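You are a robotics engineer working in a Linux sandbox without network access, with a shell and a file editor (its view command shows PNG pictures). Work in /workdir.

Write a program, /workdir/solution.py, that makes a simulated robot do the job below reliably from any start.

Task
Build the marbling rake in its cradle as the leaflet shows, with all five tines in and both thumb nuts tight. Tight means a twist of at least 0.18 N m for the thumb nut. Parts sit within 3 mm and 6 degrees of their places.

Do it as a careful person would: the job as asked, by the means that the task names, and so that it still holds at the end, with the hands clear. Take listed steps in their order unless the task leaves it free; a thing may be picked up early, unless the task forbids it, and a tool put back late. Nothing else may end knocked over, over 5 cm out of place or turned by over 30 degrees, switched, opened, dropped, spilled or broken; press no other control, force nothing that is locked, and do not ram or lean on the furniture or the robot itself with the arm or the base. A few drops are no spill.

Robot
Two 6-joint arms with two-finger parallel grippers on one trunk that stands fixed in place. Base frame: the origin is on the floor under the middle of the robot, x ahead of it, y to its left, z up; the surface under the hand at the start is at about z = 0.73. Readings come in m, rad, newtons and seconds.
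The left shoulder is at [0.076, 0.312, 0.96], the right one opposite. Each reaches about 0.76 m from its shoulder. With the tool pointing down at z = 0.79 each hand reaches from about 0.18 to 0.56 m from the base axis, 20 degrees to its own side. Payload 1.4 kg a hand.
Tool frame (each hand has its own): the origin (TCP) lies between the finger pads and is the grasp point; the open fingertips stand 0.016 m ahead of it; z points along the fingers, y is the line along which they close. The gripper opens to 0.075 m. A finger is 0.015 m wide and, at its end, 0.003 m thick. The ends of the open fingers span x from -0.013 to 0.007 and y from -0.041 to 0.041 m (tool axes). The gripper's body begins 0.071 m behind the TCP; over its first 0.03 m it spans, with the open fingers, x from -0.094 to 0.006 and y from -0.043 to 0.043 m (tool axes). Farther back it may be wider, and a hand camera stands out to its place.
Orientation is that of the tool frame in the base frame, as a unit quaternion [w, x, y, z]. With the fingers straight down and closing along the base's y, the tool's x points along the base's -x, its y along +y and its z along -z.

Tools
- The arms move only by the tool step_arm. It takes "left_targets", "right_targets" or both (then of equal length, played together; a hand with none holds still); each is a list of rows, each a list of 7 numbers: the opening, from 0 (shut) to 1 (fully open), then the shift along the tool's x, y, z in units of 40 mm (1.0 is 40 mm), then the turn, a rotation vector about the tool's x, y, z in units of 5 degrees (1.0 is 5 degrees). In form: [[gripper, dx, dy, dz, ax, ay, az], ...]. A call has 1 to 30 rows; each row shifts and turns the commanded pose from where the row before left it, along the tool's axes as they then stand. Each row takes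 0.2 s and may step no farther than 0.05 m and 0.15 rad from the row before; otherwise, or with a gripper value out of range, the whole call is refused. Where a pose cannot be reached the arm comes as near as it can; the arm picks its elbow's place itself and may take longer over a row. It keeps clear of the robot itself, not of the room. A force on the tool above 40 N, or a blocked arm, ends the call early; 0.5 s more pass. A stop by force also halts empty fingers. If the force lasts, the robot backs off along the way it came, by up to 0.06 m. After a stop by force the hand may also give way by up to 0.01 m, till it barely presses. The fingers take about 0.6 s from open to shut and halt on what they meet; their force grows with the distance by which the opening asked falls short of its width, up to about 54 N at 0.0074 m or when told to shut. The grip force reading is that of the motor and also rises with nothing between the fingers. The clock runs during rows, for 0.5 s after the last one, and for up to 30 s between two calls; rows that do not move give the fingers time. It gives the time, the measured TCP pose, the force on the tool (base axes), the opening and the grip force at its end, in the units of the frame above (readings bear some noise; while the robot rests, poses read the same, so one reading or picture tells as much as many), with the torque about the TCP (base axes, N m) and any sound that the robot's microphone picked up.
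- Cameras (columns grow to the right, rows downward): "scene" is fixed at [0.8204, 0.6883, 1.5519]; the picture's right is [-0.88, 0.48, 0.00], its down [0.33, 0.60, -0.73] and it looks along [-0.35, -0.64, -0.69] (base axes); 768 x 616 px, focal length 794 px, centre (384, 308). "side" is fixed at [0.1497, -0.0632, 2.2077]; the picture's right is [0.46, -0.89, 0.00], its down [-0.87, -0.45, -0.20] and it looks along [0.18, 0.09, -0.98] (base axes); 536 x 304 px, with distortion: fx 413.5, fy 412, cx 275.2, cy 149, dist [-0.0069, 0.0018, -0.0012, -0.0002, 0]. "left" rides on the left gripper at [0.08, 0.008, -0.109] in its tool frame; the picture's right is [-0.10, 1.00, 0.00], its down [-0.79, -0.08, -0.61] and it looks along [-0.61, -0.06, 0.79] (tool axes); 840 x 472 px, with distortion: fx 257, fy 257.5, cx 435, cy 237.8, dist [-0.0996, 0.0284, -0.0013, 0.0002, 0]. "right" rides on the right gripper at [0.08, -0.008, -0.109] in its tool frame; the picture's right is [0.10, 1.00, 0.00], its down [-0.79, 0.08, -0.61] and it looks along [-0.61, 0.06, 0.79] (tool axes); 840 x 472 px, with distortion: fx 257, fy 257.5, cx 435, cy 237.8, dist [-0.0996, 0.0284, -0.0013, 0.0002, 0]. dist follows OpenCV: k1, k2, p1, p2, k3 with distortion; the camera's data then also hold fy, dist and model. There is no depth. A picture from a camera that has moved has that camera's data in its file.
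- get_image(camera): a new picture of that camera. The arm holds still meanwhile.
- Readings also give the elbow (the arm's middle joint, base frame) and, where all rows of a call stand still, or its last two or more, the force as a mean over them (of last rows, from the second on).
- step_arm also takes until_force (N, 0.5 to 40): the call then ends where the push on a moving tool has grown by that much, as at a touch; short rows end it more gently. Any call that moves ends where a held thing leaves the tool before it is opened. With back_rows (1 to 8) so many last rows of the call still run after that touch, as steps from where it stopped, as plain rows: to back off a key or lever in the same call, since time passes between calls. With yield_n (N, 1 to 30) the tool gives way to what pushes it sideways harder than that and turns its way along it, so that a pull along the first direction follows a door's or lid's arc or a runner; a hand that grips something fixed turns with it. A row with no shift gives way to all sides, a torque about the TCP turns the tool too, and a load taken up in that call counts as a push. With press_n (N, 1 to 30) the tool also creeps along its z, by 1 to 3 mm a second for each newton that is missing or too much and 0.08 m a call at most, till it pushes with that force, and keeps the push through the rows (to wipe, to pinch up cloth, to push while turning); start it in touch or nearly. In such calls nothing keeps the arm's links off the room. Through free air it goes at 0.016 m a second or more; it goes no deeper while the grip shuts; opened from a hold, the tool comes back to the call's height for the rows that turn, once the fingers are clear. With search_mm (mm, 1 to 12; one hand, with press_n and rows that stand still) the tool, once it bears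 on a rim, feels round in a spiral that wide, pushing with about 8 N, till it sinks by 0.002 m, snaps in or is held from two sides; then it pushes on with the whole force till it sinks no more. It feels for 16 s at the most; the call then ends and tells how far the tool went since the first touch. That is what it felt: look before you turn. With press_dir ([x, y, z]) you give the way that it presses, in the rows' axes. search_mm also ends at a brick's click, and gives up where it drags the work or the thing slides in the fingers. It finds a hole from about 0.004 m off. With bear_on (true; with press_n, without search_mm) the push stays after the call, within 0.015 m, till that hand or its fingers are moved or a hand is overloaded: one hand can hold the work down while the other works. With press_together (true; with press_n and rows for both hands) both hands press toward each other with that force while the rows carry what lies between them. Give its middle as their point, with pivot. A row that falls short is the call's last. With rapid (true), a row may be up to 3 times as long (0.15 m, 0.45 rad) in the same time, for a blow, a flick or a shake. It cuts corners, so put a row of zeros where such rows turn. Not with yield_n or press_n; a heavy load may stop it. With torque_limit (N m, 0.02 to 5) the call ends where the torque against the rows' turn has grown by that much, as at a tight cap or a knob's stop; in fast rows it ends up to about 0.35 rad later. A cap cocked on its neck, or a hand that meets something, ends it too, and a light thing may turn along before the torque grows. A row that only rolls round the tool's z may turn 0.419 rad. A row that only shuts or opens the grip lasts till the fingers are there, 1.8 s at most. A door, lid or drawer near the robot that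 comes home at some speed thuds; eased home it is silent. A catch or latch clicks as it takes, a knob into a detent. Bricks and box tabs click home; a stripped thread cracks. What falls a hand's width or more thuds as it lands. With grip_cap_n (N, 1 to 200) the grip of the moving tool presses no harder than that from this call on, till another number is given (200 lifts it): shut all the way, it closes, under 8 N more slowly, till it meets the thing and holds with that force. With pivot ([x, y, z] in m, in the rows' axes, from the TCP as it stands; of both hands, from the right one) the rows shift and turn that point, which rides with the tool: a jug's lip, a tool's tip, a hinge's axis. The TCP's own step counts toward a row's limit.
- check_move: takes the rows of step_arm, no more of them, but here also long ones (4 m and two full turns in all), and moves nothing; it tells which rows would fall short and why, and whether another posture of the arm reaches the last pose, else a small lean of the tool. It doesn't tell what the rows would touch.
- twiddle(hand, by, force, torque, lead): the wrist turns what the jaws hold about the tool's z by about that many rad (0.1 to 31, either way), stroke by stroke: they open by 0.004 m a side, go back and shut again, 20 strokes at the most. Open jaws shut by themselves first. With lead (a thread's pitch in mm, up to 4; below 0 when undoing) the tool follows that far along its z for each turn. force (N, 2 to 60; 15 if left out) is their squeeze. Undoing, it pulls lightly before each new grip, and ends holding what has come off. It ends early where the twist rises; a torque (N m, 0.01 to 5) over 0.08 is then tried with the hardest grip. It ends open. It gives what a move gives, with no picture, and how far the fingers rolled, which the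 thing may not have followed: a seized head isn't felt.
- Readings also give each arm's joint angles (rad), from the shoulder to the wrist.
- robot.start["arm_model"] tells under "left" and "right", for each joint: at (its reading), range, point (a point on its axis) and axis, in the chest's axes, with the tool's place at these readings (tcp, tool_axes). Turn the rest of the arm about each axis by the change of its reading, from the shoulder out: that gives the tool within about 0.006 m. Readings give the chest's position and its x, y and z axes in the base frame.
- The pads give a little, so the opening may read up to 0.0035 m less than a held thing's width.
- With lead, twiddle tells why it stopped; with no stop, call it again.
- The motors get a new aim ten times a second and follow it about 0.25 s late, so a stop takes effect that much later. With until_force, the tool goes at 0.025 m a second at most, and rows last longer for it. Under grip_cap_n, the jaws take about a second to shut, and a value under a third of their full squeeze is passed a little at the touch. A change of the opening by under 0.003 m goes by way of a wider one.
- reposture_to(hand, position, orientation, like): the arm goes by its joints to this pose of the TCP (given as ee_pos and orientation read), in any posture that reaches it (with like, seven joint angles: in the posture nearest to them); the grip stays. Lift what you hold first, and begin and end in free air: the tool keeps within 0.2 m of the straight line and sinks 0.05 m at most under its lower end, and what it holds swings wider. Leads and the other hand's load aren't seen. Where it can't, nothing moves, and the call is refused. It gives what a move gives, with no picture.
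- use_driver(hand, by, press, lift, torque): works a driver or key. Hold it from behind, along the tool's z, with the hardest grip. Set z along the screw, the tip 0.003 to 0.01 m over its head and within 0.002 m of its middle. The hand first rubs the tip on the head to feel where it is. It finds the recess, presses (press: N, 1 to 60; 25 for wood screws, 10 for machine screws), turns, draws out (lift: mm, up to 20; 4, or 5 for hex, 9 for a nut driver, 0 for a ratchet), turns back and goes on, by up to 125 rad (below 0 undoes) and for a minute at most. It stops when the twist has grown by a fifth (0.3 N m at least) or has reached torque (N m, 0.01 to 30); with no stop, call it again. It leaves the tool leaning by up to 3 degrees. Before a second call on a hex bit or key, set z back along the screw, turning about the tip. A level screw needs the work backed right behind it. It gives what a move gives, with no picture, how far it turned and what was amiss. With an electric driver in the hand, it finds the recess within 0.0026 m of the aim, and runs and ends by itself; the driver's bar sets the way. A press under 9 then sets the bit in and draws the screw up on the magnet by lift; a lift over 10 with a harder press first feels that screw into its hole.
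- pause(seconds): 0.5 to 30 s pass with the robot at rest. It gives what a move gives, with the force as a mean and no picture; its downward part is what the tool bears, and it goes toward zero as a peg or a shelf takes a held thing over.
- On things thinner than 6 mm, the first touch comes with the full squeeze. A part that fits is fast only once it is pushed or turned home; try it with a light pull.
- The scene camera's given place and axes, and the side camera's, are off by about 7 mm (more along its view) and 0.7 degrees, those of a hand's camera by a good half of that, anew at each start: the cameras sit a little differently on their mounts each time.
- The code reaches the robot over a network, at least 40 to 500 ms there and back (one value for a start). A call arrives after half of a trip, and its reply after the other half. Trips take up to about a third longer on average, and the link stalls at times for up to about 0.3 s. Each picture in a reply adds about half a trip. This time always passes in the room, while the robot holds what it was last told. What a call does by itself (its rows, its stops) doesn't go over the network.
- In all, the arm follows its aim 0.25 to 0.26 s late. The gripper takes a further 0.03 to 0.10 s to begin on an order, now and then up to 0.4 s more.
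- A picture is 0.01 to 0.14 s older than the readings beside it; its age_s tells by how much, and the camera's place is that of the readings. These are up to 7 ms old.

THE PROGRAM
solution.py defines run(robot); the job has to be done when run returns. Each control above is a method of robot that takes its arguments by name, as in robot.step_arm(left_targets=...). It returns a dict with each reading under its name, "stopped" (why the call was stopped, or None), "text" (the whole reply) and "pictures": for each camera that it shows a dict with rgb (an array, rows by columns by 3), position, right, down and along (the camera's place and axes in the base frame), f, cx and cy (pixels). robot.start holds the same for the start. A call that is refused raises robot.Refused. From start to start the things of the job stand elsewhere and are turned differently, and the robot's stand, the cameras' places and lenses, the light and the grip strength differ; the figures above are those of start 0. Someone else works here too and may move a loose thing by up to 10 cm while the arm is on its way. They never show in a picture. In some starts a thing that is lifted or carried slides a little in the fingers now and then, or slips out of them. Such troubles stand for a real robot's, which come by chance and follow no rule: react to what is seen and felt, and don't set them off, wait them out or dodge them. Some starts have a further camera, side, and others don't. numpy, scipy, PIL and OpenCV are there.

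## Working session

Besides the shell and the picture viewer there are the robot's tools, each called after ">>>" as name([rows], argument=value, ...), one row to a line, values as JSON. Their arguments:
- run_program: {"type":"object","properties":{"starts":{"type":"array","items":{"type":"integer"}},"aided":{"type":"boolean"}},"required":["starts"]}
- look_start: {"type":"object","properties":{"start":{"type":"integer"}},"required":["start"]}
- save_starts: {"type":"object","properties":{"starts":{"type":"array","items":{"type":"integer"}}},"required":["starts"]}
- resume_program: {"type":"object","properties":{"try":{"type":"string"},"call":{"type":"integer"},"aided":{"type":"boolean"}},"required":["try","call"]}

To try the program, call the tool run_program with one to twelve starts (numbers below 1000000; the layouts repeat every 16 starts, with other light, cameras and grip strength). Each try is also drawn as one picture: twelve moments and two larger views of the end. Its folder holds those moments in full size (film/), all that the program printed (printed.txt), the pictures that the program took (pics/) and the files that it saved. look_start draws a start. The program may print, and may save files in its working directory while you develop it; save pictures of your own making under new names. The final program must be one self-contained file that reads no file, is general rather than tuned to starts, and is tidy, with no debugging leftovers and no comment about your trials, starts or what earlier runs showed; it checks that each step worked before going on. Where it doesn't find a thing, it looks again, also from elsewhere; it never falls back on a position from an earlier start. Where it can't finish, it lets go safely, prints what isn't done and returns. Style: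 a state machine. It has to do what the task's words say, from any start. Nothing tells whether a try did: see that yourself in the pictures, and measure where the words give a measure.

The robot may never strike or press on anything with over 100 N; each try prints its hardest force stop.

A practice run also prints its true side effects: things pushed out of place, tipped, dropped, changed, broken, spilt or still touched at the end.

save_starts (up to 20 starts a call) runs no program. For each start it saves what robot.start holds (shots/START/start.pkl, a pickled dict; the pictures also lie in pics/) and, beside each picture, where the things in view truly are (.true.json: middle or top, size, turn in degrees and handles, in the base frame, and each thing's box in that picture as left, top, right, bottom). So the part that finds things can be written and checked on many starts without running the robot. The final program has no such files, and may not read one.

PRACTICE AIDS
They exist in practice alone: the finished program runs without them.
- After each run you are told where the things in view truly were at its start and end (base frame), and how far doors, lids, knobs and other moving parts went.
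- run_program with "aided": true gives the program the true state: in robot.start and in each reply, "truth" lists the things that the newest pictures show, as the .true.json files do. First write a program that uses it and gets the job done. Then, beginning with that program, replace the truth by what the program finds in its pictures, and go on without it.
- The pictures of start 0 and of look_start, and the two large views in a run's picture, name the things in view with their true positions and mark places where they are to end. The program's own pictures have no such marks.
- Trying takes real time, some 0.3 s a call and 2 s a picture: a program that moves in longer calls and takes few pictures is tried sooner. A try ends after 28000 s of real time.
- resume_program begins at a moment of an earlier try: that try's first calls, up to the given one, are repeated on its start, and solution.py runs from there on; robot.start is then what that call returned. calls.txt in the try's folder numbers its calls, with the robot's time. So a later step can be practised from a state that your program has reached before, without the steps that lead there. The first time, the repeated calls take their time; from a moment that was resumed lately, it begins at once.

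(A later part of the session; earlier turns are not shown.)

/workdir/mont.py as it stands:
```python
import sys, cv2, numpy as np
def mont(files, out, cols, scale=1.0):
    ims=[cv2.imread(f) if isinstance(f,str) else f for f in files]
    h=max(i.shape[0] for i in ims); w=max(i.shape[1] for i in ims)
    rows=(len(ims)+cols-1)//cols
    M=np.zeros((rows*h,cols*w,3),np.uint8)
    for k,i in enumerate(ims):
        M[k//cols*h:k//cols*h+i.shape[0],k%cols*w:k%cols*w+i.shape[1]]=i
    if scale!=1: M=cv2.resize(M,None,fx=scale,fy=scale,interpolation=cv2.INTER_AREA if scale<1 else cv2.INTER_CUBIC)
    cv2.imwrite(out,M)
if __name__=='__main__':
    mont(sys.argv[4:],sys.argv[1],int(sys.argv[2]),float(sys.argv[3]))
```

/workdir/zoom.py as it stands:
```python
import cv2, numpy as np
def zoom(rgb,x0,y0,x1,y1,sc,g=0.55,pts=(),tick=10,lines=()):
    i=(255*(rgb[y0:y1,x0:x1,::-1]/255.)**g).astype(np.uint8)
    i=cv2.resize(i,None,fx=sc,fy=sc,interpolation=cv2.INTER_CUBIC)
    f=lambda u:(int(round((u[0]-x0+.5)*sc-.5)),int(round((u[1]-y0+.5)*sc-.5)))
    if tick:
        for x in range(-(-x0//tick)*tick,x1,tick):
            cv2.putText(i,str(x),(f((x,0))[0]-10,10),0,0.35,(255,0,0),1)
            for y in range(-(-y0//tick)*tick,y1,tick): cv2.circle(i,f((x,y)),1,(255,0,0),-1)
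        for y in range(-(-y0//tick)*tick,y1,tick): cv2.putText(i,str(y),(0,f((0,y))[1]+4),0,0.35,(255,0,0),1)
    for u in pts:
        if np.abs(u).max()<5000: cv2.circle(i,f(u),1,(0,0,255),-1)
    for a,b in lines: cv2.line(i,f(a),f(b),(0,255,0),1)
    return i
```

```bash
cd /workdir && cat src/d_world.py src/e_grips.py
```

```text
# ---------------------------------------------------------------- the workplace

class Part:
    """A tine, the handle bar or a nut; its pose is None while it is not known."""

    def __init__(self, kind, pose=None):
        self.kind, self.shape, self.pose = kind, SHAPES[kind], pose
        self.name = {"handle": "handle bar", "nut": "thumb nut"}.get(kind, kind + " tine")
        self.in_hand = self.width = None
        self.support = 0.0
        self.stays_reachable = self.tight = self.jammed = False
        self.floor = BAR_Z + BAR_THICKNESS
        self.failed_grips, self.laid_at = [], []

    def forget(self):
        self.pose = None
        self.stays_reachable = self.tight = self.jammed = False

    def lost(self, why):
        self.forget()
        return Setback(f"the {self.name} {why}")


def limits(level, height, angle):
    """Tolerances for the parts of a twist."""
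    return np.r_[level, level, height, np.broadcast_to(angle, 3)]


def best_of(bounds, factor):
    """The greatest product of a bound and its costly factor, which is 1 at most, and its index."""
    best = (0.0, None)
    for flat in np.argsort(-bounds, axis=None):
        index = np.unravel_index(flat, bounds.shape)
        if bounds[index] <= 1.03 * best[0]:
            break
        best = max(best, (bounds[index] * factor(*index), index), key=lambda choice: choice[0])
    return best


def ways_off(tool):
    """Directions in which a hand may come and go: straight up, and more and more along its fingers."""
    return [way / np.linalg.norm(way) for way in (UP, UP - tool[:3, 2], 0.2 * UP - tool[:3, 2])]


class Workplace:
    """What is known of the things on the table, and how the arms get about between them."""

    CALIBRATION_POSES = (((-0.19, 0.24, 0.96), 0, 10), ((-0.13, 0.12, 0.91), -30, 20), ((-0.10, 0.28, 0.90), -50, 5),
                         ((-0.10, 0.10, 0.89), 0, 40), ((-0.20, 0.36, 0.88), 0, 0), ((-0.22, 0.20, 0.88), -20, -10),
                         ((-0.16, 0.30, 0.92), -35, 25), ((-0.24, 0.05, 0.90), 20, -5))

    def __init__(self, robot, jig_in_base, fixed_cameras):
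        self.robot, self.fixed_cameras, self.base = robot, fixed_cameras, inverse(jig_in_base)
        self.parts = [Part(kind, flat_pose(x, y, POST_Z)) for kind, x, y in POSTS] + [Part("handle"), Part("nut"), Part("nut")]
        self.rake = np.eye(4)
        self.arms = [Arm(robot, side, jig_in_base) for side in ("left", "right")]
        self.spots = carry(self.base, box((0.30, 0.35, 0.40), (-0.2, -0.1, 0, 0.1, 0.2), (0,)))[:, :2]
        self.random = np.random.RandomState(0)

    def lying_parts(self, *ignored):
        return [part for part in self.parts if part.pose is not None and part.in_hand is None and part not in ignored]

    def things(self, *ignored):
        return [(part.shape, part.pose) for part in self.lying_parts(*ignored)]

    def obstacles(self, *ignored):
        return [(JIG, np.eye(4)), (TABLE_AND_LEAFLET, np.eye(4)), (TRUNK, self.base)] + self.things(*ignored)

    def other(self, arm):
        return self.arms[arm is self.arms[0]]

    # ---- looking

    def look(self, arm):
        """A hand's picture, placed against the jig; it also tells how the rake head and a held part lie."""
        view = arm.look(self.things(), [(TRUNK, self.base)] + self.other(arm).bodies() + self.other(arm).links())
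        if arm.held:
            self.measure_held(arm, view)
        if view.placed and np.linalg.norm(view.eye - (0, 0, RAKE_Z)) < 0.25:
            hiding = self.things() + ([(arm.held.shape, arm.held.pose)] if arm.held else [])
            fit = Fit(RAKE, np.eye(4), [view], spread((MM, MM, 0.1 * MM), (0.001, 0.001, 0.005)), (0, 0, RAKE_Z), hiding)
            if fit.refine(3).support > 0.6 and fit.count > 60:
                self.rake = fit.pose
        return view

    def fixed_views(self):
        """New pictures of the cameras that stand in the room."""
        views = []
        for name, pose in self.fixed_cameras.items():
            views.append(View(self.robot.get_image(camera=name)["pictures"][name]))
            views[-1].pose = pose
            views[-1].blockers = [(TRUNK, self.base)] + [body for arm in self.arms for body in arm.bodies() + arm.links()]
        return views

    def fit(self, part, view, prior, centre=None):
        return Fit(part.shape, part.pose, [view], prior, centre, [(JIG, np.eye(4))] + self.things(part))

    def measure(self, part, view, prior=None):
        """Corrects a lying part's pose by a picture; gives the share of its edges that are there, or None if few are in view."""
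        if prior is None:
            in_hole = part.kind in SEAT_YS and tilt_of(part.pose) < 0.2
            prior = spread(0.3 * MM, 0.003) if in_hole else spread((2.5 * MM, 2.5 * MM, 0.7 * MM), (0.012, 0.012, 0.03))
        fit = self.fit(part, view, prior + view.doubt_at(part.pose[:3, 3])).solve(0.7, 2, (4, 3, 2, 1.5))
        part.support, part.count = fit.support, fit.count
        if fit.count < 15:
            return None
        if fit.support > 0.5:
            part.pose = fit.pose
        return fit.support

    def confirm(self, part, view, prior=None):
        """Like measure, but gives the part up for lost if the picture shows that it is not there."""
        support = self.measure(part, view, prior)
        if support is not None and support < 0.4:
            raise part.lost("is not where it was")

    def review(self, part, view):
        """Seeks a pose that a close picture bears out clearly better than the one known; True if there is one."""
        search = Search(part.kind, self.things(part))
        search.add(view)
        fit = search.pictures and search.exactly(part.pose, search.pictures)
        note('review', was=part.support, now=fit and fit.support)
        if not fit or fit.count < 30 or fit.support < part.support + 0.15:
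            return False
        part.pose, part.failed_grips = fit.pose, []
        return True

    def measure_held(self, arm, view):
        """Checks how a part lies between the fingers, and seeks it more widely if it seems to have slid."""
        part, tool = arm.held, arm.tool
        part.pose, pinch = tool @ part.in_hand, carry(tool, (0, 0, 0.012))
        fit = self.fit(part, view, spread_in(tool, 0.4 * MM, 0.008), pinch).refine(3)
        slid = self.fit(part, view, spread_in(tool, (3 * MM, 0.6 * MM, 3 * MM), (0.015, 0.1, 0.015)), pinch)
        if fit.support < 0.7 and slid.solve(0.8, 3, (4, 3, 3, 2, 2, 1.5)).support > max(0.55, fit.support + 0.2):
            fit = slid
        part.pose, part.in_hand, part.support = fit.pose, inverse(tool) @ fit.pose, fit.support
        part.slid, part.count = fit is slid, fit.count

    def look_at(self, points, views):
        """Takes a hand's picture from where it adds the most to what the views show of the points."""
        places = self.random.uniform((-0.32, -0.45, 0.86), (0.14, 0.45, 1.0), (8000, 3))
        spins = Rotation.from_euler("ZYX", self.random.uniform((-2, -0.8, -0.6), (2, 0.5, 0.6), places.shape))
        tools = poses_of(places, spins.as_matrix() @ tool_axes(0, 0))
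        eases = np.array([arm.ease(tools) for arm in self.arms])
        tools, owners = tools[eases.max(0) > 0.6], eases.argmax(0)[eases.max(0) > 0.6]
        cameras = tools @ self.arms[0].calibration.mount

        def sighting(eyes, targets):
            sights = targets - eyes[..., None, :]
            distances = np.linalg.norm(sights, axis=-1)
            return sights / distances[..., None], np.minimum(0.2 / distances, 1) * np.minimum(-1.4 * sights[..., 2] / distances, 1)

        def in_frame(targets):
            x, y, z = np.moveaxis((targets - cameras[:, None, :3, 3]) @ cameras[:, :3, :3], 2, 0)
            return (abs(x) < 1.1 * z) * (y > -0.75 * z) * (y < np.where(abs(x) < 0.15 * z, 0.1, -0.2) * z)

        sights, gains = sighting(cameras[:, :3, 3], points)
        gains *= in_frame(points) * np.minimum(in_frame(BOARD_POINTS[::20]).sum(1) / 12 + 0.1, 1)[:, None]
        obstacles = self.obstacles()
        for view in views:
            sight, worth = sighting(view.eye, points)
            gains *= 1 - view.shows(points, obstacles) * worth * (0.4 + 0.55 * (sights * sight).sum(2).clip(0) ** 6)

        def share_seen(k):
            if clearance(self.arms[owners[k]].bodies_at(tools[k], FULL_OPENING), obstacles, 0.03) < 0.03:
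                return 0.0
            hidden = np.any([shape.hides(carry(inverse(pose), points), carry(inverse(pose), cameras[k, :3, 3]), MM)
                             for shape, pose in obstacles], axis=0)
            return gains[k, ~hidden].sum() / gains[k].sum()

        _, index = best_of(gains.sum(1), share_seen)
        if index is None:
            return None
        arm = self.arms[owners[index]]
        self.travel(arm, tools[index])
        if arm.grip < 1:
            arm.set_grip(FULL_OPENING)
        return self.look(arm)

    def find(self, part, views):
        """Finds a loose part in the views, to which it adds pictures from other places as far as needed."""
        search, spots = Search(part.kind, self.things()), []
        for view in views:
            search.add(view)
        for _ in range(16):
            pose, score = search.roughly()
            points = box(*(np.arange(low, high, 0.04) for low, high in FIELD.T), (BOARD_Z + 0.01,))
            if score > 0.5:
                points, pictures = carry(pose, search.points[::10]) + 3 * MM * UP, search.close_pictures(pose)
                looks = sum(np.linalg.norm(spot - points.mean(0)) < 0.03 for spot in spots)
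                near = sum(np.linalg.norm(view.eye - points.mean(0)) < 0.24 for view, _ in pictures)
                if pictures and (near >= 2 or looks):
                    fit = search.exactly(pose, pictures)
                    note('exact', kind=part.kind, score=round(score, 2), at=fit.pose[:3, 3], tilt=round(tilt_of(fit.pose) / DEG), support=round(fit.support, 2), count=fit.count, n=len(pictures), near=near, looks=looks)
                    if fit.support > (0.7 if looks < 2 else 0.45 if part.kind == "round" else 0.58) and len(pictures) + looks > 1:
                        part.pose = fit.pose
                        return
                if looks >= 2:
                    search.rule_out(pose)
                    continue
                spots.append(points.mean(0))
            view = self.look_at(points, views)
            if view:
                views.append(view)
                search.add(view)
        raise Setback(f"a {part.name} is nowhere to be seen")

    def calibrate(self, arm):
        """Takes pictures from several postures, which place the arm against the jig and its camera on the hand."""
        views = []
        for place, yaw, lean in self.CALIBRATION_POSES:
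            with contextlib.suppress(Setback):
                self.travel(arm, pose_of(np.multiply(place, (1, arm.sign, 1)), tool_axes(arm.sign * yaw * DEG, lean * DEG)))
            views.append(self.look(arm))
            arm.calibrated = sum(view.placed for view in views) >= 4 and arm.mount_camera(views)
            if arm.calibrated:
                return views
        raise Setback(f"the {arm.side} hand cannot be placed against the jig")

    # ---- moving

    def travel(self, arm, tool):
        """Brings a hand to the pose, with the other one out of the way."""
        self.park(self.other(arm))
        arm.parked = False
        self.fly(arm, tool)

    def fly(self, arm, tool, room=0.012):
        """Goes to the pose through free air, raising the arm on the way as far as needed."""
        joints = arm.posture(tool)
        if joints is None:
            raise Setback(f"the {arm.side} arm cannot reach there")
        obstacles = self.obstacles() + self.other(arm).bodies()

        def gap(here):
            return clearance(arm.bodies_at(arm.calibration.tool(here)), obstacles, room)

        ends = [(end, gap(end)) for end in (arm.joints, joints)]
        routes = []
        for lift in (0, 0.07, 0.14, 0.24, 0.36, 0.5):
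            corners = [arm.joints, *(arm.raised(end, lift) for end, _ in ends if lift), joints]
            way = np.vstack([np.linspace(a, b, int(abs(b - a).max() / 0.025) + 2) for a, b in zip(corners, corners[1:])])
            routes.append((min(gap(here) - min(room, *(free - MM + 0.1 * abs(here - end).max() for end, free in ends))
                               for here in way), corners))
            if routes[-1][0] >= 0:
                break
        spare, corners = max(routes, key=lambda route: route[0])
        if spare < -room / 2:
            raise Setback(f"the {arm.side} arm finds no free way")
        arm.swing(corners[1:])

    def withdraw(self, arm, rise=0.035):
        """Draws the hand up out of a tight place, straight up unless there is more room along its fingers."""
        tool, obstacles = arm.tool, self.obstacles()
        ways = ways_off(tool)[:1 if arm.held and arm.held.kind != "nut" else 3]
        rooms = [min(clearance(arm.bodies_at(shifted(tool, far * way)), obstacles, 3 * MM) for far in (0.012, 0.024, 0.036))
                 for way in ways]
        for share, number in itertools.product((1, 0.6), np.argsort(MM * np.arange(len(ways)) - rooms)):
            target = shifted(tool, share * rise * ways[number])
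            if arm.joints_for(target) is not None and (arm.held or arm.ease(target) > 0.2):
                arm.glide(target, 0.011)
                return
        arm.swing([arm.raised(arm.joints, rise / 0.4)])

    def let_go(self, arm, spare, rise=0.035):
        """Opens the fingers a little and draws them away from what they held."""
        arm.set_grip(arm.opening + spare)
        if arm.held:
            arm.held.in_hand = arm.held = None
        self.withdraw(arm, rise)

    def align(self, arm, goal, point, tolerance, looks=3, watched=None):
        """Looks and corrects by turns, till a point of the tool is at its goal; the goal may shift with what is seen."""
        for _ in range(looks):
            view = self.look(arm)
            if watched:
                self.confirm(watched, view)
            if not arm.misses(goal(), point, tolerance):
                return
            arm.settle(goal(), point, tolerance)

    def park(self, arm):
        if not arm.parked:
            self.fly(arm, self.base @ pose_of((0.29, arm.sign * 0.40, 0.99), tool_axes(0, 0.1)))
            arm.parked = True

# ---------------------------------------------------------------- choosing grips

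PAD = FINGERTIP - (3.5 * MM, 0, 3 * MM)
PAD_END = FINGERTIP - (5.5 * MM, 0, 1.5 * MM)
PAD_EDGE = FINGERTIP - (2 * MM, 0, 3 * MM)
SPARE_OPENING = 0.012
REGRASP_WORTH = 0.5


def grip_pose(centre, yaw, lean, side=0.0, pad=PAD):
    """The tool's pose that has a spot of the pads on either side of the centre; side tips the closing line."""
    axes = turn(UP * yaw) @ turn([side, 0, 0]) @ tool_axes(0, lean)
    return pose_of(centre - axes @ pad, axes)


def holds(centre, yaw, width, leans, worth=1.0, skews=(0,), sides=(0,), pads=(PAD,), step=5):
    """Rows of (grip, width, whether it serves to fit the part, worth); only square grips of full worth do."""
    for lean, skew, side, pad in itertools.product(range(leans[0], leans[1] + 1, step), skews, sides, pads):
        share = (1.0 if pad is PAD else 0.7) * (1 - 0.15 * abs(abs(wrapped(lean * DEG, np.pi)) - 30 * DEG))
        share *= np.exp(-(abs(skew) + 1.5 * abs(side)) / 40)
        yield (grip_pose(np.array(centre), (yaw + skew) * DEG, lean * DEG, side * DEG, pad), width,
               worth >= 1 and not skew and not side, worth * share)


def holds_lying(yaw, head, shaft):
    """Further rows for a tine that lies in a tight place: by its head from any side, or by its shaft."""
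    for (height, width), leans in itertools.product(((0.007, head), (-0.012, shaft), (-0.024, shaft), (-0.038, shaft)), ((-140, -40), (40, 140))):
        yield from holds((0, 0, height), yaw, width, leans, 0.5, (0,), (-30, -15, 0, 15, 30), (PAD_END,), 10)


class Grips:
    """The ways to hold a kind of part, the turns that leave it alike, and how it can be tipped to lie on a table."""

    def __init__(self, turns, tips, rise, *rows):
        self.turns = np.array([spun(UP * angle) for angle in np.arange(turns) * 2 * np.pi / turns])
        self.tips, self.rise = np.multiply(tips, DEG), rise
        self.poses, self.widths, self.fitting, self.worth = (np.array(column) for column in zip(*itertools.chain(*rows)))


GRIPS = {
    "round": Grips(24, [(0, -84, 0)], 0.064, holds((0, 0, 0.008), 0, 0.014, (-70, 70), pads=(PAD, PAD_END)),
                   holds_lying(0, 0.014, 0.005)),
    "flat": Grips(2, [(0, -84, 0), (84, 0, 0)], 0.064,
                  holds((0, 0, 0.008), 0, 0.016, (-70, 70), pads=(PAD, PAD_END)),
                  holds((0, 0, 0.008), 90, 0.012, (-70, 70), pads=(PAD, PAD_END)),
                  holds_lying(0, 0.016, 0.012), holds_lying(90, 0.012, 0.003)),
    "handle": Grips(2, [(0, 0, 0), (0, 100, 0)], 0.035, holds((0, 0, 0.027), 0, 0.064, (-90, 90), 1.4),
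                    holds((0, 0, 0.033), 0, 0.064, (-150, 150)),
                    holds((0, 0, 0.029), 90, 0.014, (-60, 60), 1.1),
                    holds((0, 0, 0.028), 0, 0.064, (25, 60), 0.9, (-10, 0, 10), (-10, 0, 10)),
                    holds((0, 0, 0.035), 0, 0.064, (25, 60), 0.4, (-10, 0, 10), (-10, 0, 10)),
                    *(holds((0, y, 0.038), 90, 0.014, (30, 65), 0.9, (-25, -12, 0, 12, 25), (-10, 0, 10)) for y in (-0.02, 0.02)),
                    *(holds((0, y, 0.007), 90, 0.028, (15, 50), 0.6, (-12, 0, 12)) for y in (-0.08, -0.05, 0.05, 0.08))),
    "nut": Grips(24, [(0, 0, 0), (0, 90, 0), (0, 180, 0)], 0.035, holds((0, 0, 0.011), 0, 0.029, (-180, 175), pads=(PAD, PAD_END)),
                 holds((0, 0, 0.012), 0, 0.029, (0, 50), 1.0, (0,), (-19, -14, -8, 8, 14, 19), (PAD, PAD_EDGE))),
}
FINGER_CORNERS = np.vstack([np.vstack(FINGERS[s].pieces[::3]) + (0, s * 0.02, 0) for s in (1, -1)])
BODY_CORNERS = np.vstack([PALM.pieces[0], CAMERA_HOUSING.pieces[1]])


def finger_worth(gap):
    return np.clip(gap / (2.5 * MM) - 0.1, 0, 1)


def body_worth(gap):
    return np.clip(gap / (12 * MM) - 0.25, 0, 1)


def open_worth(arm, tools):
    """For an array of poses: how well the hand keeps clear of the table and the trunk."""
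    def least(rows, corners):
        return (rows[..., :3] @ corners.T).min(-1) + rows[..., 3]

    heights, ahead = tools[..., 2, :], inverse(arm.calibration.base)[0] @ tools
    body = np.minimum(least(heights, BODY_CORNERS) - TABLE_Z, least(ahead, BODY_CORNERS) - TRUNK_FRONT - 5 * MM)
    return np.minimum(finger_worth(least(heights, FINGER_CORNERS) - TABLE_Z + 1.5 * MM), body_worth(body))


def reach_worth(arm, tools, *moves):
    """For an array of poses: how well the arm takes them, and those that the moves make of them."""
    ease = np.min([arm.ease(move @ tools) for move in (np.eye(4), *moves)], axis=0)
    return np.sqrt(ease.clip(0)) * (open_worth(arm, tools) > 0)


def room_worth(tool, opening, obstacles):
    """How well the hand keeps clear of the obstacles: 1 with room to spare, 0 when it may touch."""
    bodies = hand_bodies(tool, min(opening, FULL_OPENING)) + [(CAMERA_HOUSING, tool)]
    worth = body_worth(clearance(bodies[2:], obstacles, 15 * MM))
    fingers = [(shape, shifted(pose, 1.5 * MM * UP)) for shape, pose in bodies[:2]]
    return worth and min(worth, finger_worth(clearance(fingers, obstacles, 2.75 * MM)))


def way_in(tool, opening, obstacles):
    """The direction from which the open hand best comes to a pose, and how well it keeps clear on the way."""
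    best, there = (0.0, UP), room_worth(tool, opening, obstacles)
    for way in ways_off(tool):
        if best[0] < there:
            worth = min(there, *(room_worth(shifted(tool, far * way), opening, obstacles) for far in (0.012, 0.024, 0.036)))
            best = max(best, (worth, way), key=lambda choice: choice[0])
    return best


def lying(shape, axes, spot):
    """The pose in which a shape with these axes lies on the table, with its middle over a spot."""
    lowest = (np.vstack(shape.pieces) @ axes[2]).min()
    return pose_of((*(spot - axes[:2] @ (shape.low + shape.high) / 2), TABLE_Z - lowest), axes)


class Route:
    """Rates the ways to bring a part to its seat, if need be by laying it down and taking it anew."""

    def __init__(self, place, part, seat):
        self.place, self.part, self.grips = place, part, GRIPS[part.kind]
        self.obstacles, self.seats = place.obstacles(part), seat @ self.grips.turns
        self.moves = [pose_of(UP * self.grips.rise)]
        self.seat_moves = self.moves + [spun(-UP * angle * DEG, seat[:3, 3]) for angle in (30, 60) if part.kind == "nut"]
        rests = (lying(part.shape, turn(UP * yaw * DEG) @ turn(tip), spot)
                 for spot in place.spots for tip in self.grips.tips for yaw in range(0, 360, 30))
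        self.rests = np.array([rest for rest in rests if clearance([(part.shape, rest)], [(JIG, np.eye(4))] + place.things(part), 0.04) >= 0.04])
        tools = np.stack([self.rests, self.rests @ spun(UP * np.pi)])[:, :, None] @ self.grips.poses
        self.at_rests = np.array([reach_worth(arm, tools, *self.moves) * open_worth(arm, tools) for arm in place.arms])
        self.at_rests *= np.array([0.8 ** sum(np.linalg.norm(rest[:2, 3] - spot) < 0.035 for spot in part.laid_at) for rest in self.rests])[:, None]
        self.onward = np.array([[fitting and self.to_seat(arm, pose, width)[0]
                                 for pose, width, fitting in zip(self.grips.poses, self.grips.widths, self.grips.fitting)]
                                for arm in place.arms], float)
        for _ in range(3):
            self.rest_worths = REGRASP_WORTH * (self.at_rests * (self.onward * self.grips.worth)[:, None, None]).max((0, 1, 3))
            self.onward = np.maximum(self.onward, (self.at_rests * self.rest_worths[:, None]).max((1, 2)))

    def to_seat(self, arm, grip, width):
        """The worth of a grip for fitting the part, and the part's pose in the seat."""
        tools = self.seats @ grip
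        sideways = abs(np.array([heading_of(tool) for tool in tools]))
        worth, index = best_of(reach_worth(arm, tools, *self.seat_moves) * (1 - 0.04 * sideways),
                               lambda k: min(room_worth(move @ tools[k], width + 0.006, self.obstacles)
                                             for move in (np.eye(4), *self.seat_moves[1:])))
        return worth, index and self.seats[index]

    def to_rest(self, arm, grip, width):
        """The worth of laying the part down from a grip, and its pose on the table."""
        poses = self.rests @ self.grips.turns[:, None]
        worth, index = best_of(reach_worth(arm, poses @ grip, *self.moves) * self.rest_worths,
                               lambda *k: room_worth(poses[k] @ grip, width + SPARE_OPENING, self.obstacles))
        return worth, index and poses[index]

    def take(self, obstacles):
        """The worth of the best way to take the part from where it lies, the arm, the grip's number and the tool's pose."""
        arms, grips = self.place.arms, self.grips
        obstacles = obstacles + [(self.part.shape, self.part.pose)]
        tools = (self.part.pose @ grips.turns)[:, None] @ grips.poses
        bounds = np.array([reach_worth(arm, tools, *self.moves) for arm in arms]) * (self.onward * grips.worth)[:, None]
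        bounds *= 1 - 0.04 * abs(np.arctan2(-tools[..., 0, 1], tools[..., 1, 1]))
        for failed in self.part.failed_grips:
            bounds *= np.where(np.linalg.norm(tools[..., :3, :3] - failed[:3, :3], axis=(-2, -1)) < 0.5, 0.5, 1)
        worth, index = best_of(bounds, lambda _, *k: way_in(tools[k], grips.widths[k[1]] + SPARE_OPENING, obstacles)[0])
        return (worth, arms[index[0]], index[2], tools[index[1:]]) if index else (0.0, None, None, None)
```

```bash
cd /workdir && cat src/f_work.py
```

```text
# ---------------------------------------------------------------- taking, laying down and fitting

SEATS = {"round": [(y, RAKE_Z) for y in SEAT_YS["round"]], "flat": [(y, RAKE_Z) for y in SEAT_YS["flat"]],
         "handle": [(0.0, BAR_Z)], "nut": [(y, STUD_Z - 3.2 * MM) for y in STUD_YS]}
# The points of a part that meet the rake first, how far it then still has to go, and how well it must be aimed.
LEADS = {"round": ([(0, 0, -TINE_LENGTH)], TINE_LENGTH, limits(0.8 * MM, 1.8 * MM, 0.025)),
         "flat": ([(0, 0, -TINE_LENGTH)], TINE_LENGTH, limits(0.8 * MM, 1.8 * MM, 0.025)),
         "handle": ([(0, y, 0) for y in STUD_YS], STUD_Z - BAR_Z, limits(0.6 * MM, 1.5 * MM, (0.01, 0.025, 0.005))),
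         "nut": ([(0, 0, 0)], 3.2 * MM, limits(0.6 * MM, 1.5 * MM, 0.025))}


def seats_for(kind):
    return [flat_pose(0, y, z) for y, z in SEATS[kind]]


def seat_of(place, part):
    """The number of the seat in which a part is, or None; a nut that seems to be about on a stud must not be pulled at."""
    if part.pose is None:
        return None
    pose = inverse(place.rake) @ part.pose
    for number, seat in enumerate(seats_for(part.kind)):
        x, y, z = pose[:3, 3] - seat[:3, 3]
        if part.kind == "nut":
            seated = np.hypot(x, y) < 9 * MM and -0.016 < z < 2.5 * MM and tilt_of(pose) < 0.5
        else:
            square = part.kind == "round" or abs(wrapped(yaw_of(pose), np.pi)) < 0.1
            seated = np.hypot(x, y) < 2.5 * MM and abs(z) < 2.5 * MM and tilt_of(pose) < 0.1 and square
        if seated:
            return number
    return None


def take(place, arm, part, tool, width):
    """Closes the fingers on a part, checks the grip and lifts it."""
    grip, opening = inverse(part.pose) @ tool, min(width + SPARE_OPENING, FULL_OPENING)
    way = way_in(tool, opening, place.obstacles())[1]

    def goal(far=0.0):
        return shifted(part.pose @ grip, far * way)

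    arm.set_grip(opening)
    place.travel(arm, goal(0.036))
    view = place.look(arm)
    for other in place.lying_parts():
        if other is part or other.kind not in SEAT_YS and np.linalg.norm(other.pose[:3, 3] - tool[:3, 3]) < 0.16:
            place.confirm(other, view)
    if part.support < 0.7 and place.review(part, view):
        raise Setback(f"the {part.name} lies otherwise than it seemed")
    arm.settle(goal(0.036), FINGERTIP, limits(2.5 * MM, 6 * MM, 0.04))
    arm.glide(goal(0.012), 0.012)
    place.align(arm, lambda: goal(0.012), FINGERTIP, limits(1.6 * MM, 3 * MM, 0.03), 2, part)
    arm.glide(goal(1 * MM), 0.008)
    place.align(arm, goal, FINGERTIP, limits(1.2 * MM, 1.2 * MM, 0.025), 2, part)
    note('at grip', miss=twist_between(goal(), arm.tool, FINGERTIP))
    if seat_of(place, part) is not None:
        raise Setback(f"the {part.name} is in its place already")
    if not arm.grasp(width):
        arm.set_grip(opening)
        raise part.lost("did not come between the fingers")
    place.measure(part, place.look(arm), spread_in(tool, (1.5 * MM, 3 * MM, 1.5 * MM), 0.03))
    arm.held, part.in_hand, part.width = part, inverse(arm.tool) @ part.pose, arm.opening + 1.4 * MM
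    place.withdraw(arm, 0.035 if part.kind == "nut" else 0.064)
    measure_grip(place, arm)


def measure_grip(place, arm):
    """Measures how a part has come to lie in the hand: as it was taken, or turned square by the pads."""
    part, view = arm.held, place.look(arm)
    if part.support < 0.75:
        tool, pinch = arm.tool, carry(arm.tool, PAD)
        closing = part.pose[:3, :3].T @ tool[:3, 1]
        face = closing * (1, 1, 0) if part.kind in ("round", "nut") else np.round(closing) * (1, 1, 0)
        square = spun(np.cross(part.pose[:3, :3] @ face / max(np.linalg.norm(face), 0.1), tool[:3, 1]), pinch) @ part.pose
        fits = [Fit(part.shape, start, [view], spread_in(tool, (2 * MM, 2 * MM, 2 * MM), 0.09), pinch, place.obstacles()[:1] + place.things())
                .solve(0.8, 3, (4, 3, 3, 2, 2, 1.5)) for start in (part.pose, square)]
        fit = max(fits, key=lambda fit: fit.support)
        note('grip', was=part.support, now=[round(f.support, 2) for f in fits], change=twist_between(part.pose, fit.pose))
        if fit.support > part.support + 0.1:
            part.pose, part.in_hand, part.support = fit.pose, inverse(tool) @ fit.pose, fit.support


def lay_down(place, arm, rest):
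    """Sets the held part on the table, to be taken anew."""
    part = arm.held

    def goal(height):
        return shifted(rest, height * UP) @ inverse(part.in_hand)

    place.travel(arm, goal(0.03))
    place.look(arm)
    arm.glide(goal(7 * MM), 0.01)
    place.align(arm, lambda: goal(6 * MM), part.in_hand[:3, 3], limits(5 * MM, 3 * MM, 0.03), 2)
    arm.glide(goal(-4 * MM), 0.004, free=False)
    place.look(arm)
    note('laid', at=twist_between(rest, part.pose))
    place.let_go(arm, SPARE_OPENING)
    part.pose = lying(part.shape, rest[:3, :3], carry(part.pose, (part.shape.low + part.shape.high) / 2)[:2])
    part.stays_reachable, part.failed_grips = True, []
    part.laid_at.append(rest[:2, 3])
    place.confirm(part, place.look(arm))


def set_aside(place, arm):
    """Puts what the hand holds on a free spot of the table, however it lies in the fingers."""
    part, obstacles, choices = arm.held, place.obstacles(), []
    corners = carry(part.in_hand, np.vstack(part.shape.pieces))
    for spot, yaw, lean in itertools.product(place.spots, range(-90, 91, 30), range(-15, 61, 15)):
        axes = tool_axes(yaw * DEG, lean * DEG)
        lowest = (corners @ axes[2]).min()
        height = TABLE_Z - min(lowest, (FINGER_CORNERS @ axes[2]).min() - 3 * MM)
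        tool = pose_of((*spot, height), axes)
        if reach_worth(arm, tool, pose_of(0.05 * UP)) > 0.5:
            room = clearance(arm.bodies_at(shifted(tool, 0.025 * UP)), obstacles)
            choices.append((room - (height + lowest - TABLE_Z) - 0.003 * abs(yaw * DEG), tool))
    if not choices:
        raise Setback(f"there is no place to put the {part.name} down")
    tool = max(choices, key=lambda choice: choice[0])[1]
    place.travel(arm, shifted(tool, 0.05 * UP))
    with contextlib.suppress(Interrupted):
        arm.play(arm.aims_along(arm.line(tool, 0.005)), until_force=15)
    part.forget()
    place.let_go(arm, 2 * SPARE_OPENING)


def bring_to_seat(place, arm, seat):
    """Feels the held part into its seat: aims it, lets it down, and tries again if it has landed beside it."""
    part = arm.held
    leads, entry, tolerance = LEADS[part.kind]
    ahead = turn(UP * heading_of(seat @ inverse(part.in_hand))) @ (1, 0, 0)
    sight = part.in_hand[:3, 3] - arm.calibration.mount[:3, 3]
    sight /= np.linalg.norm(sight)

    def in_hand():
        return shifted(part.in_hand, farther * sight)

    def goal(height):
        return place.rake @ shifted(seat, (entry + height) * UP - short * MM * ahead) @ inverse(in_hand())

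    def heights():
        return (carry(arm.tool @ in_hand(), leads) - carry(place.rake @ seat, leads))[:, 2] - entry

    def let_down(height, step):
        arm.glide(goal(height), step, carry(part.in_hand, np.mean(leads, axis=0)), free=False)
        place.look(arm)
        note('down', to=np.array(height), farther=np.array(farther), off=(carry(arm.tool @ in_hand(), leads) - carry(place.rake @ seat, leads) - entry * UP).ravel())
        return heights()

    shorts = (0.6, 1.4, 0.0, 2.2, 0.6, -1.0, 1.4, 0.0) if part.kind in SEAT_YS else (0, 0, 0.6, 0, 1.2, -0.6, 0.6, 0)
    short, farther = shorts[0], MM * (part.kind == "nut")
    place.travel(arm, goal(0.016))
    place.look(arm)
    for short in shorts:
        if not reach_worth(arm, goal(-entry)) or not room_worth(goal(-entry), part.width + 4 * MM, place.obstacles()):
            raise Setback(f"the {part.name} has slid too far in the fingers")
        point = carry(part.in_hand, np.mean(leads, axis=0))
        arm.glide(goal(4.5 * MM), 0.006, point)
        place.align(arm, lambda: goal(3.3 * MM), point, tolerance, 3 if part.kind in SEAT_YS else 4)
        if let_down(-7 * MM, 0.003).min() < -1.6 * MM:
            if part.kind == "nut":
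                return
            if let_down(-0.015, 0.004).max() < -6 * MM:
                let_down(-entry - 2.5 * MM, 0.007)
                return
        if part.kind == "nut":
            # One picture tells a nut's distance poorly; the height at which it lands on the stud tells it better.
            farther = np.clip(farther + 0.8 * heights()[0] / max(-arm.tool[2, :3] @ sight, 0.35), -MM, 4.5 * MM)
        arm.glide(shifted(arm.tool, (0.009 - heights().min()) * UP), 0.006, free=False)
        place.look(arm)
    raise Setback(f"the {part.name} does not go into its place")


# ---------------------------------------------------------------- turning the nuts

PITCH = 1.25 * MM
NUT_OPENING = 0.038
# Torque readings include the joints' friction of up to about 0.15 N m, so they must be well above the 0.18 N m asked for.
TIGHT_READINGS, HOLDING_READING = (0.6, 0.8), 0.33


def arc(arm, start, axis, angle, drop=0.0, step=0.13):
    """Joint angles that turn the tool from a pose about an upright axis, a little lower by drop."""
    path, near = [], arm.joints
    for share in np.linspace(0, 1, int(abs(angle) / step) + 2)[1:]:
        near = arm.joints_for(displaced(start, np.r_[0, 0, -drop, UP * angle * share], axis), near)
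        if near is None:
            raise Setback(f"the {arm.side} arm cannot follow the nut round")
        path.append(near)
    return path


def gap_under(nut):
    return nut.pose[2, 3] - nut.floor


class Spanner:
    """Turns a nut on its stud with a leaning hand, which swings about the stud stroke by stroke."""

    def __init__(self, place, nut):
        self.place, self.nut, self.stud = place, nut, STUD_YS[int(nut.pose[1, 3] < 0)]
        headings, plans = np.arange(130, -131, -10) * DEG, []
        obstacles = place.obstacles(nut)
        for lean in np.arange(20, 51, 5) * DEG:
            tools = np.array([grip_pose(np.array([0, self.stud, BAR_Z + 0.020]), heading, lean) for heading in headings])
            room = np.array([room_worth(tool, NUT_OPENING, obstacles) > 0.6 for tool in tools])
            for arm in place.arms:
                good = room & (reach_worth(arm, tools, pose_of(0.035 * UP)) > 0.8)
                for first in range(len(headings)):
                    count = np.argmin(np.r_[good[first:first + 14], False])
                    middle = headings[first] - 5 * DEG * (count - 1)
                    plans.append((count - abs(lean - 30 * DEG) * 8 - abs(middle) * 0.5, count, arm, lean, headings[first]))
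        _, count, self.arm, self.lean, self.first = max(plans, key=lambda plan: plan[0])
        self.sweep = (count - 3) * 10 * DEG
        self.across = np.clip(0, self.first - self.sweep, self.first)
        note('spanner', side=self.arm.side, lean=round(self.lean / DEG), heading=round(self.first / DEG), sweep=round(self.sweep / DEG))
        if count < 7:
            raise Setback("no hand has room to turn a thumb nut")

    def pose(self, heading, rise=0.0):
        return grip_pose(carry(self.nut.pose, (0, 0, 0.0115 + rise)), heading, self.lean)

    def swing(self, heading):
        """Swings the open hand round the nut."""
        angle, axis = wrapped(heading - heading_of(self.arm.tool)), self.nut.pose[:3, 3]
        self.arm.follow(arc(self.arm, spun(-angle * UP, axis) @ self.pose(heading), axis, angle))

    def gauge(self):
        """Measures the nut's height against the rake head, in a picture taken across it."""
        place, nut = self.place, self.nut
        view, reckoned = place.look(self.arm), nut.pose[2, 3]
        nut.pose = place.rake @ flat_pose(0, self.stud, reckoned)
        fit = place.fit(nut, view, spread((0.05 * MM, 0.05 * MM, MM), 0.002)).refine(3)
        note('gauge', support=round(fit.support, 2), count=fit.count, reckoned=round(gap_under(nut) * 1000, 2), change=round(fit.twist[2] * 1000, 2), rake=twist_between(np.eye(4), place.rake, (0, self.stud, RAKE_Z)))
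        if fit.support > 0.55:
            nut.pose = shifted(nut.pose, fit.twist[2] * (0.6 if abs(fit.twist[2]) < 0.3 * MM else 1) * UP)
        else:
            place.confirm(nut, view, spread((0.5 * MM, 0.5 * MM, 2 * MM), 0.003))
        if seat_of(place, nut) is None:
            raise nut.lost("is not on its stud")

    def come(self):
        self.arm.set_grip(NUT_OPENING)
        self.place.travel(self.arm, self.pose(self.across, 0.025))
        self.gauge()
        self.arm.settle(self.pose(self.across, 0.025), FINGERTIP, limits(1.8 * MM, 4 * MM, 0.03), 2)
        self.arm.glide(self.pose(self.across), 0.008)
        self.gauge()

    def stroke(self, angle):
        """Grips the nut, turns it by up to the angle (below zero: down) and opens again."""
        arm, nut, axis = self.arm, self.nut, self.nut.pose[:3, 3]
        heading = self.first - max(angle, 0)
        self.swing(heading)
        arm.settle(self.pose(heading), FINGERTIP, limits(1.5 * MM, 1.5 * MM, 0.03), 2)
        if not arm.grasp(2 * NUT_RADIUS):
            note('no grasp', opening=np.array(arm.opening), miss=twist_between(self.pose(heading), arm.tool, FINGERTIP))
            raise Setback("a thumb nut on its stud did not come between the fingers")
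        start, options = arm.tool, {"torque_limit": 0.25} if angle < 0 else {}
        path = arc(arm, start, axis, angle, 2 * MM if angle < 0 else 0.5 * MM, 0.07 if gap_under(nut) < MM else 0.13)
        try:
            arm.play(arm.aims_along(path), **options)
        except Interrupted:
            if "torque" not in (arm.reply["stopped"] or ""):
                raise
            self.tighten()
        nut.pose = shifted(nut.pose, PITCH * twist_between(start, arm.tool)[5] / (2 * np.pi) * UP)
        note('stroke', turned=round(twist_between(start, arm.tool)[5] / DEG), gap=round(gap_under(nut) * 1000, 2), T=arm.reply[arm.side + '_torque'][2], truth=[(t[0][2], t[1], t[2]) for t in truth_of(self.place.robot, 'thumb nut')])
        arm.set_grip(NUT_OPENING)

    def twists(self, step, span):
        """Turns the gripped nut step by step through the span, and gives the twist against each step."""
        arm, start = self.arm, self.arm.tool
        for angle in np.sign(step) * np.arange(abs(step), span, abs(step)):
            arm.play(arm.aims_along(arc(arm, start, self.nut.pose[:3, 3], angle, MM)[-1:] * 2))
            print('%.0f:%.2f' % (twist_between(start, arm.tool)[5] / DEG, arm.reply[arm.side + '_torque'][2]), end=' ')  # note
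            yield -np.sign(step) * arm.reply[arm.side + "_torque"][2]

    def cinch(self, reading):
        """Turns on till the twist has risen to the reading; False if the hand comes to the end of its swing first."""
        span = wrapped(heading_of(self.arm.tool) - self.first + self.sweep + 15 * DEG)
        return any(twist > reading for twist in self.twists(-3 * DEG, span))

    def resists(self):
        """Whether the nut holds against a short turn back, as one that has only jammed does not."""
        strong = (twist for twist in self.twists(1.5 * DEG, 10 * DEG) if twist > HOLDING_READING)
        return len(list(itertools.islice(strong, 2))) == 2

    def tighten(self):
        """Tightens the nut, tries whether it holds, and tightens it again."""
        for reading in TIGHT_READINGS:
            if not self.cinch(reading):
                return
            if self.resists():
                self.nut.tight = self.cinch(TIGHT_READINGS[0])
                return
        self.nut.jammed = self.cinch(TIGHT_READINGS[0])

    def turn_to(self, gap):
        """Turns the nut up or down till this gap is left under it, or till it is tight or jams."""
        nut = self.nut
        self.come()
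        way = np.sign(gap - gap_under(nut))
        for count in range(int(14 * 2 * np.pi / self.sweep)):
            angle = min(self.sweep, way * (gap - gap_under(nut)) / PITCH * 2 * np.pi)
            if angle < 0.15 or nut.tight or nut.jammed:
                break
            self.stroke(way * angle)
            if count % 4 == 3 or count % 2 and 0.6 * MM < gap_under(nut) < 2 * MM:
                self.swing(self.across)
                self.gauge()
        else:
            raise Setback("a thumb nut turns without end")
        self.swing(self.across)
        self.place.withdraw(self.arm, 0.025)
```

```bash
cd /workdir && cat src/g_job.py
```

```text
# ---------------------------------------------------------------- the state machine

class State(enum.Enum):
    FIND_JIG = enum.auto()
    CALIBRATE = enum.auto()
    SEEK = enum.auto()
    CHOOSE = enum.auto()
    TAKE = enum.auto()
    CARRY = enum.auto()
    LAY_DOWN = enum.auto()
    FIT = enum.auto()
    SCREW = enum.auto()
    SLACKEN = enum.auto()
    INSPECT = enum.auto()
    RECOVER = enum.auto()
    FINISH = enum.auto()


class Job:
    """Each state is a method that does one step, checks it and names the next state."""

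    ORDER = ("round", "flat", "handle", "nut")
    MOST_SETBACKS, MOST_STEPS = 20, 250
    WAITING_GAP, NUT_LEAD = 0.4 * MM, 0.12 * MM

    def __init__(self, robot):
        self.robot, self.place = robot, None
        self.views, self.setbacks, self.retries = [], 0, 0
        self.part = self.arm = self.route = self.grip = self.target = None
        self.to_table = False

    def run(self, state=State.FIND_JIG):
        for _ in range(self.MOST_STEPS):
            note('STATE', state=state.name, part=self.part and self.part.name)
            try:
                state = getattr(self, state.name.lower())()
            except (Setback, self.robot.Refused) as setback:
                print(f"Setback: {setback}")
                self.setbacks += 1
                state = State.FINISH if self.setbacks >= self.MOST_SETBACKS else State.RECOVER
            if state is State.FINISH:
                break
        self.finish()

    def parts_of(self, kind):
        return [part for part in self.place.parts if part.kind == kind]

    def find_jig(self):
        """Finds the jig with the cameras in the room or, failing that, with those on the hands."""
        pictures = self.robot.start["pictures"]
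        for names, slack in ((("scene", "side"), 0.015), (("scene", "side"), 0.03), (("left", "right"), 0.06)):
            views = {name: View(pictures[name] if slack < 0.02 else self.robot.get_image(camera=name)["pictures"][name])
                     for name in names if name in pictures}
            jigs = {name: jig for name, view in views.items() if (jig := find_jig(view, slack)) is not None}
            if jigs:
                x, y, yaw = np.mean([np.r_[carry(jig, (0, 0, 0.77))[:2], yaw_of(jig)] for jig in jigs.values()], axis=0)
                cameras = {name: inverse(jig) @ views[name].pose for name, jig in jigs.items() if name in ("scene", "side")}
                self.place = Workplace(self.robot, flat_pose(x, y, 0, yaw), cameras)
                return State.CALIBRATE
        raise Setback("the cradle is nowhere to be seen")

    def calibrate(self):
        self.views = self.views or self.place.fixed_views()
        for arm in self.place.arms:
            if not arm.calibrated:
                self.views += self.place.calibrate(arm)
        return State.SEEK

    def seek(self):
        """Finds every part whose place is not known."""
        missing = [part for part in self.place.parts if part.pose is None]
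        if missing and not self.views:
            for arm in self.place.arms:
                self.place.park(arm)
            self.views = self.place.fixed_views()
        views, self.views = self.views, []
        for part in missing:
            self.place.find(part, views)
        return State.CHOOSE

    def open_steps(self):
        """(part, seat) for the parts of the leaflet's first step that is not done; a step that is built over counts as done."""
        taken = {kind: [seat_of(self.place, part) for part in self.parts_of(kind)] for kind in self.ORDER}
        for number, kind in enumerate(self.ORDER):
            covered = any(seat is not None for later in self.ORDER[max(number + 1, 2):] for seat in taken[later])
            if None in taken[kind] and not covered:
                parts = [part for part, seat in zip(self.parts_of(kind), taken[kind]) if seat is None]
                seats = [seat for number, seat in enumerate(seats_for(kind)) if number not in taken[kind]]
                return list(zip(sorted(parts, key=lambda part: -part.pose[1, 3]), seats))
        return []

    def nut_to_move(self):
        """The route and grip for a nut that is better moved now than once the rake is built up, or None."""
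        place = self.place
        built = [(SHAPES[kind], seat) for kind in self.ORDER[:3] for seat in seats_for(kind)]
        for nut in self.parts_of("nut"):
            if not nut.stays_reachable and seat_of(place, nut) is None:
                route = Route(place, nut, seats_for("nut")[int(nut.pose[1, 3] < 0)])
                later = route.take(place.obstacles(*place.parts) + built)[0]
                nut.stays_reachable = later > 0.3
                if not nut.stays_reachable and (grip := route.take(place.obstacles(nut)))[0] > 1.3 * later:
                    note('move early', later=later, now=grip[0])
                    return route, grip
        return None

    def choose(self):
        """Picks the next part and the grip for it, in the leaflet's order."""
        steps = self.open_steps()
        if not steps:
            return State.SCREW
        choice = steps[0][0].kind != "nut" and self.nut_to_move()
        self.to_table = bool(choice)
        for part, seat in steps:
            if not choice or not self.to_table and choice[1][0] < 0.5:
                route = Route(self.place, part, seat)
                grip = route.take(self.place.obstacles(part))
                if not choice or grip[0] > choice[1][0]:
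                    choice = route, grip
        self.route, (worth, self.arm, *self.grip) = choice
        self.part = self.route.part
        if not worth:
            raise self.part.lost("lies where no hand can take it")
        note('plan', part=self.part.name, worth=round(worth, 2), arm=self.arm.side, g=self.grip[0], heading=round(heading_of(self.grip[1]) / DEG), lean=round(np.arccos(-self.grip[1][2, 2]) / DEG), side=round(np.arcsin(self.grip[1][2, 1]) / DEG), fitting=self.route.grips.fitting[self.grip[0]])
        return State.TAKE

    def take(self):
        number, tool = self.grip
        self.retries = 0
        self.to_table |= not self.route.grips.fitting[number]
        self.part.failed_grips.append(tool)
        take(self.place, self.arm, self.part, tool, self.route.grips.widths[number])
        return State.CARRY

    def carry(self):
        """Decides from how the part lies in the hand whether it can go to its seat or has to be taken anew."""
        grip, width = inverse(self.part.in_hand), self.part.width
        worth, self.target = (0.0, None) if self.to_table else self.route.to_seat(self.arm, grip, width)
        rest_worth, rest = self.route.to_rest(self.arm, grip, width)
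        note('carry', seat=round(worth, 2), rest=round(rest_worth, 2))
        if worth > 0.6 * rest_worth:
            return State.FIT
        if not rest_worth:
            raise Setback(f"the {self.part.name} can be neither fitted nor laid down as it is held")
        self.target = rest
        return State.LAY_DOWN

    def lay_down(self):
        lay_down(self.place, self.arm, self.target)
        return State.CHOOSE

    def fit(self):
        place, arm, part = self.place, self.arm, self.part
        bring_to_seat(place, arm, self.target)
        if part.kind == "nut":
            arm.follow(arc(arm, arm.tool, (place.rake @ self.target)[:3, 3], -60 * DEG, 4 * MM), free=False)
        place.let_go(arm, 6.5 * MM if part.kind in SEAT_YS else 0.011)
        part.pose = place.rake @ self.target
        view = place.look(arm)
        place.confirm(part, view, spread((0.4 * MM, 0.4 * MM, 1.5 * MM), (0.015, 0.015, 0.004) if part.kind == "handle" else 0.004))
        note('fitted', off=twist_between(place.rake @ self.target, part.pose), support=part.support, count=part.count)
        if seat_of(place, part) is None:
            raise part.lost("has not gone home")
        return State.CHOOSE

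    def screw(self):
        """Lets the nuts down by turns: one that ran far ahead would lever the bar up and jam the other."""
        self.part, other = sorted(self.parts_of("nut"), key=lambda nut: (nut.tight or nut.jammed, -gap_under(nut)))
        if self.part.tight or self.part.jammed:
            return State.INSPECT if self.part.tight and other.tight else State.SLACKEN
        if other.tight or other.jammed:
            gap = -np.inf
        elif gap_under(other) > 2 * self.WAITING_GAP:
            gap = self.WAITING_GAP
        else:
            gap = min(gap_under(other), self.WAITING_GAP) - self.NUT_LEAD
        Spanner(self.place, self.part).turn_to(gap)
        return State.SCREW

    def slacken(self):
        """Backs both nuts off the bar, so that the one that jammed can go first."""
        for nut in sorted(self.parts_of("nut"), key=lambda nut: nut.jammed):
            nut.floor -= self.NUT_LEAD * nut.jammed
            nut.tight = nut.jammed = False
            Spanner(self.place, nut).turn_to(max(gap_under(nut), 0) + 0.9 * MM)
        raise Setback("a thumb nut jammed without getting tight")

    def inspect(self):
        """Looks at the finished rake from two places, and checks every part in it."""
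        place, views = self.place, []
        points = box((-0.018,), np.linspace(-0.09, 0.09, 7), (RAKE_Z + 0.007, BAR_Z + 0.02))
        for _ in range(2):
            view = place.look_at(points, views)
            if view and view.placed:
                views.append(view)
        for part in place.lying_parts()[::-1]:
            supports = [place.measure(part, view, spread(0.7 * MM, 0.005)) for view in views]
            if max((support for support in supports if support is not None), default=1) < 0.4:
                part.forget()
            elif part.kind == "nut" and gap_under(part) > 2 * MM:
                part.tight, part.jammed = False, True
        return State.SEEK if any(nut.jammed for nut in self.parts_of("nut")) else State.FINISH

    def recover(self):
        """Frees the hands; a part that is still held is tried again or put aside, and one that is gone is sought."""
        place = self.place
        if place is None:
            return State.FIND_JIG
        for arm in place.arms:
            part = arm.held
            if part:
                arm.set_grip(0)
                if arm.opening < MM:
                    part.forget()
                elif seat_of(place, part) is None:
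                    place.withdraw(arm)
                    place.look(arm)
                    self.retries += 1
                    if arm.holds(part.width) and self.retries < 3:
                        return State.CARRY
                    set_aside(place, arm)
                    continue
            if arm.grip == 0 or carry(arm.tool, FINGERTIP)[2] < BAR_Z + HANDLE_HEIGHT:
                place.let_go(arm, 0.008 if arm.grip == 0 else 0, 0.05)
        return State.SEEK if all(arm.calibrated for arm in place.arms) else State.CALIBRATE

    def faults(self):
        """What is not done."""
        if self.place is None:
            return ["nothing is built"]
        return ([f"a {part.name} is not in its place" for part in self.place.parts if seat_of(self.place, part) is None]
                + ["a thumb nut is not tight" for nut in self.parts_of("nut") if not nut.tight])

    def finish(self):
        """Lets go safely, takes the hands away and tells what is not done."""
        for arm in self.place.arms if self.place else ():
            try:
                if arm.held and seat_of(self.place, arm.held) is None:
                    self.place.withdraw(arm)
                    set_aside(self.place, arm)
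                elif arm.grip == 0:
                    self.place.let_go(arm, 0.008)
                self.place.park(arm)
            except (Setback, self.robot.Refused) as setback:
                print(f"The {arm.side} hand is not clear: {setback}")
        print("Not done: " + "; ".join(self.faults()) if self.faults() else "The rake is built and both thumb nuts are tight.")


def run(robot):
    Job(robot).run()
```

```bash
cd /workdir && rm -rf src_v5 && cp -r src src_v5 && cp solution.py old/solution_run026.py; awk 'length>120{print FILENAME":"FNR": "length}' src/* | wc -l; python -m pyflakes --version; python -m pycodestyle --version; python -m pylint --version; python -m black --version; python --version; cat lv.py rebuild.py
```

```text
56
Python 3.13.15
import pickle,cv2,numpy as np
from core import *
import core
from zoom import zoom
from mont import mont
np.set_printoptions(suppress=True,linewidth=200,precision=2)
def load(run):
    return pickle.load(open(f'runs/{run}/log.pkl','rb'))['views']
def view(d):
    rgb=cv2.imdecode(np.frombuffer(d['png'],np.uint8),1)[...,::-1].copy()
    P=d['pose']
    v=View(dict(rgb=rgb,position=P[:3,3],right=P[:3,0],down=P[:3,1],along=P[:3,2],f=d['focal'][0],fy=d['focal'][1],cx=d['centre'][0]+.5,cy=d['centre'][1]+.5,dist=d['lens']))
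    if 'tool' in d: v.blockers=hand_bodies(d['tool'],d['opening'])
    v.d=d
    return v
def around(v,point,half,sc,bodies=(),g=0.6,flip=True,label=None,pts=()):
    u=v.project(np.array(point)).round().astype(int)
    hx,hy=(half,half) if np.isscalar(half) else half
    x0=int(np.clip(u[0]-hx,0,v.size[0]-2*hx));y0=int(np.clip(u[1]-hy,0,v.size[1]-2*hy))
    P=[v.project(np.array(p)) for p in pts]
    for sh,po in bodies:
        p,_=v.edge_samples(sh,po)
        if len(p): P+=list(v.project(p))
    i=zoom(v.rgb,x0,y0,x0+2*hx,y0+2*hy,sc,g,pts=P,tick=0)
    if flip: i=i[::-1,::-1].copy()
    if label is not None: cv2.putText(i,str(label),(3,14),0,0.5,(0,0,255),1)
    return i
def mm(x): return np.round(np.asarray(x)*1000,1)
"""Rebuilds a Workplace from a logged snapshot, without a robot."""
from lv import *
def place_from(run, index=-1, calls=None):
    L=pickle.load(open(f'runs/{run}/log.pkl','rb'))['states']
    s=L[index] if calls is None else [x for x in L if x['calls']<=calls][-1]
    W=Workplace.__new__(Workplace); W.robot=None; W.rake=s['rake']; W.base=s['base']; W.fixed_cameras=s['cameras']; W.arms=[]; W.parts=[]
    W.spots = carry(W.base, box((0.30, 0.35, 0.40), (-0.2, -0.1, 0, 0.1, 0.2), (0,)))[:, :2]; W.random=np.random.RandomState(0)
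    for a,c,k in zip(s['arms'],s['chains'],s['cals']):
        arm=Arm.__new__(Arm); arm.__dict__.update(a); arm.held=None
        arm.chain=Chain.__new__(Chain); arm.chain.__dict__.update(c)
        arm.calibration=Calibration.__new__(Calibration); arm.calibration.__dict__.update(k); arm.calibration.chain=arm.chain
        W.arms.append(arm)
    for p in s['parts']:
        part=Part(p['kind']); part.__dict__.update(p); W.parts.append(part)
    return W
python3.13: No module named pyflakes
python3.13: No module named pycodestyle
python3.13: No module named pylint
python3.13: No module named black
```

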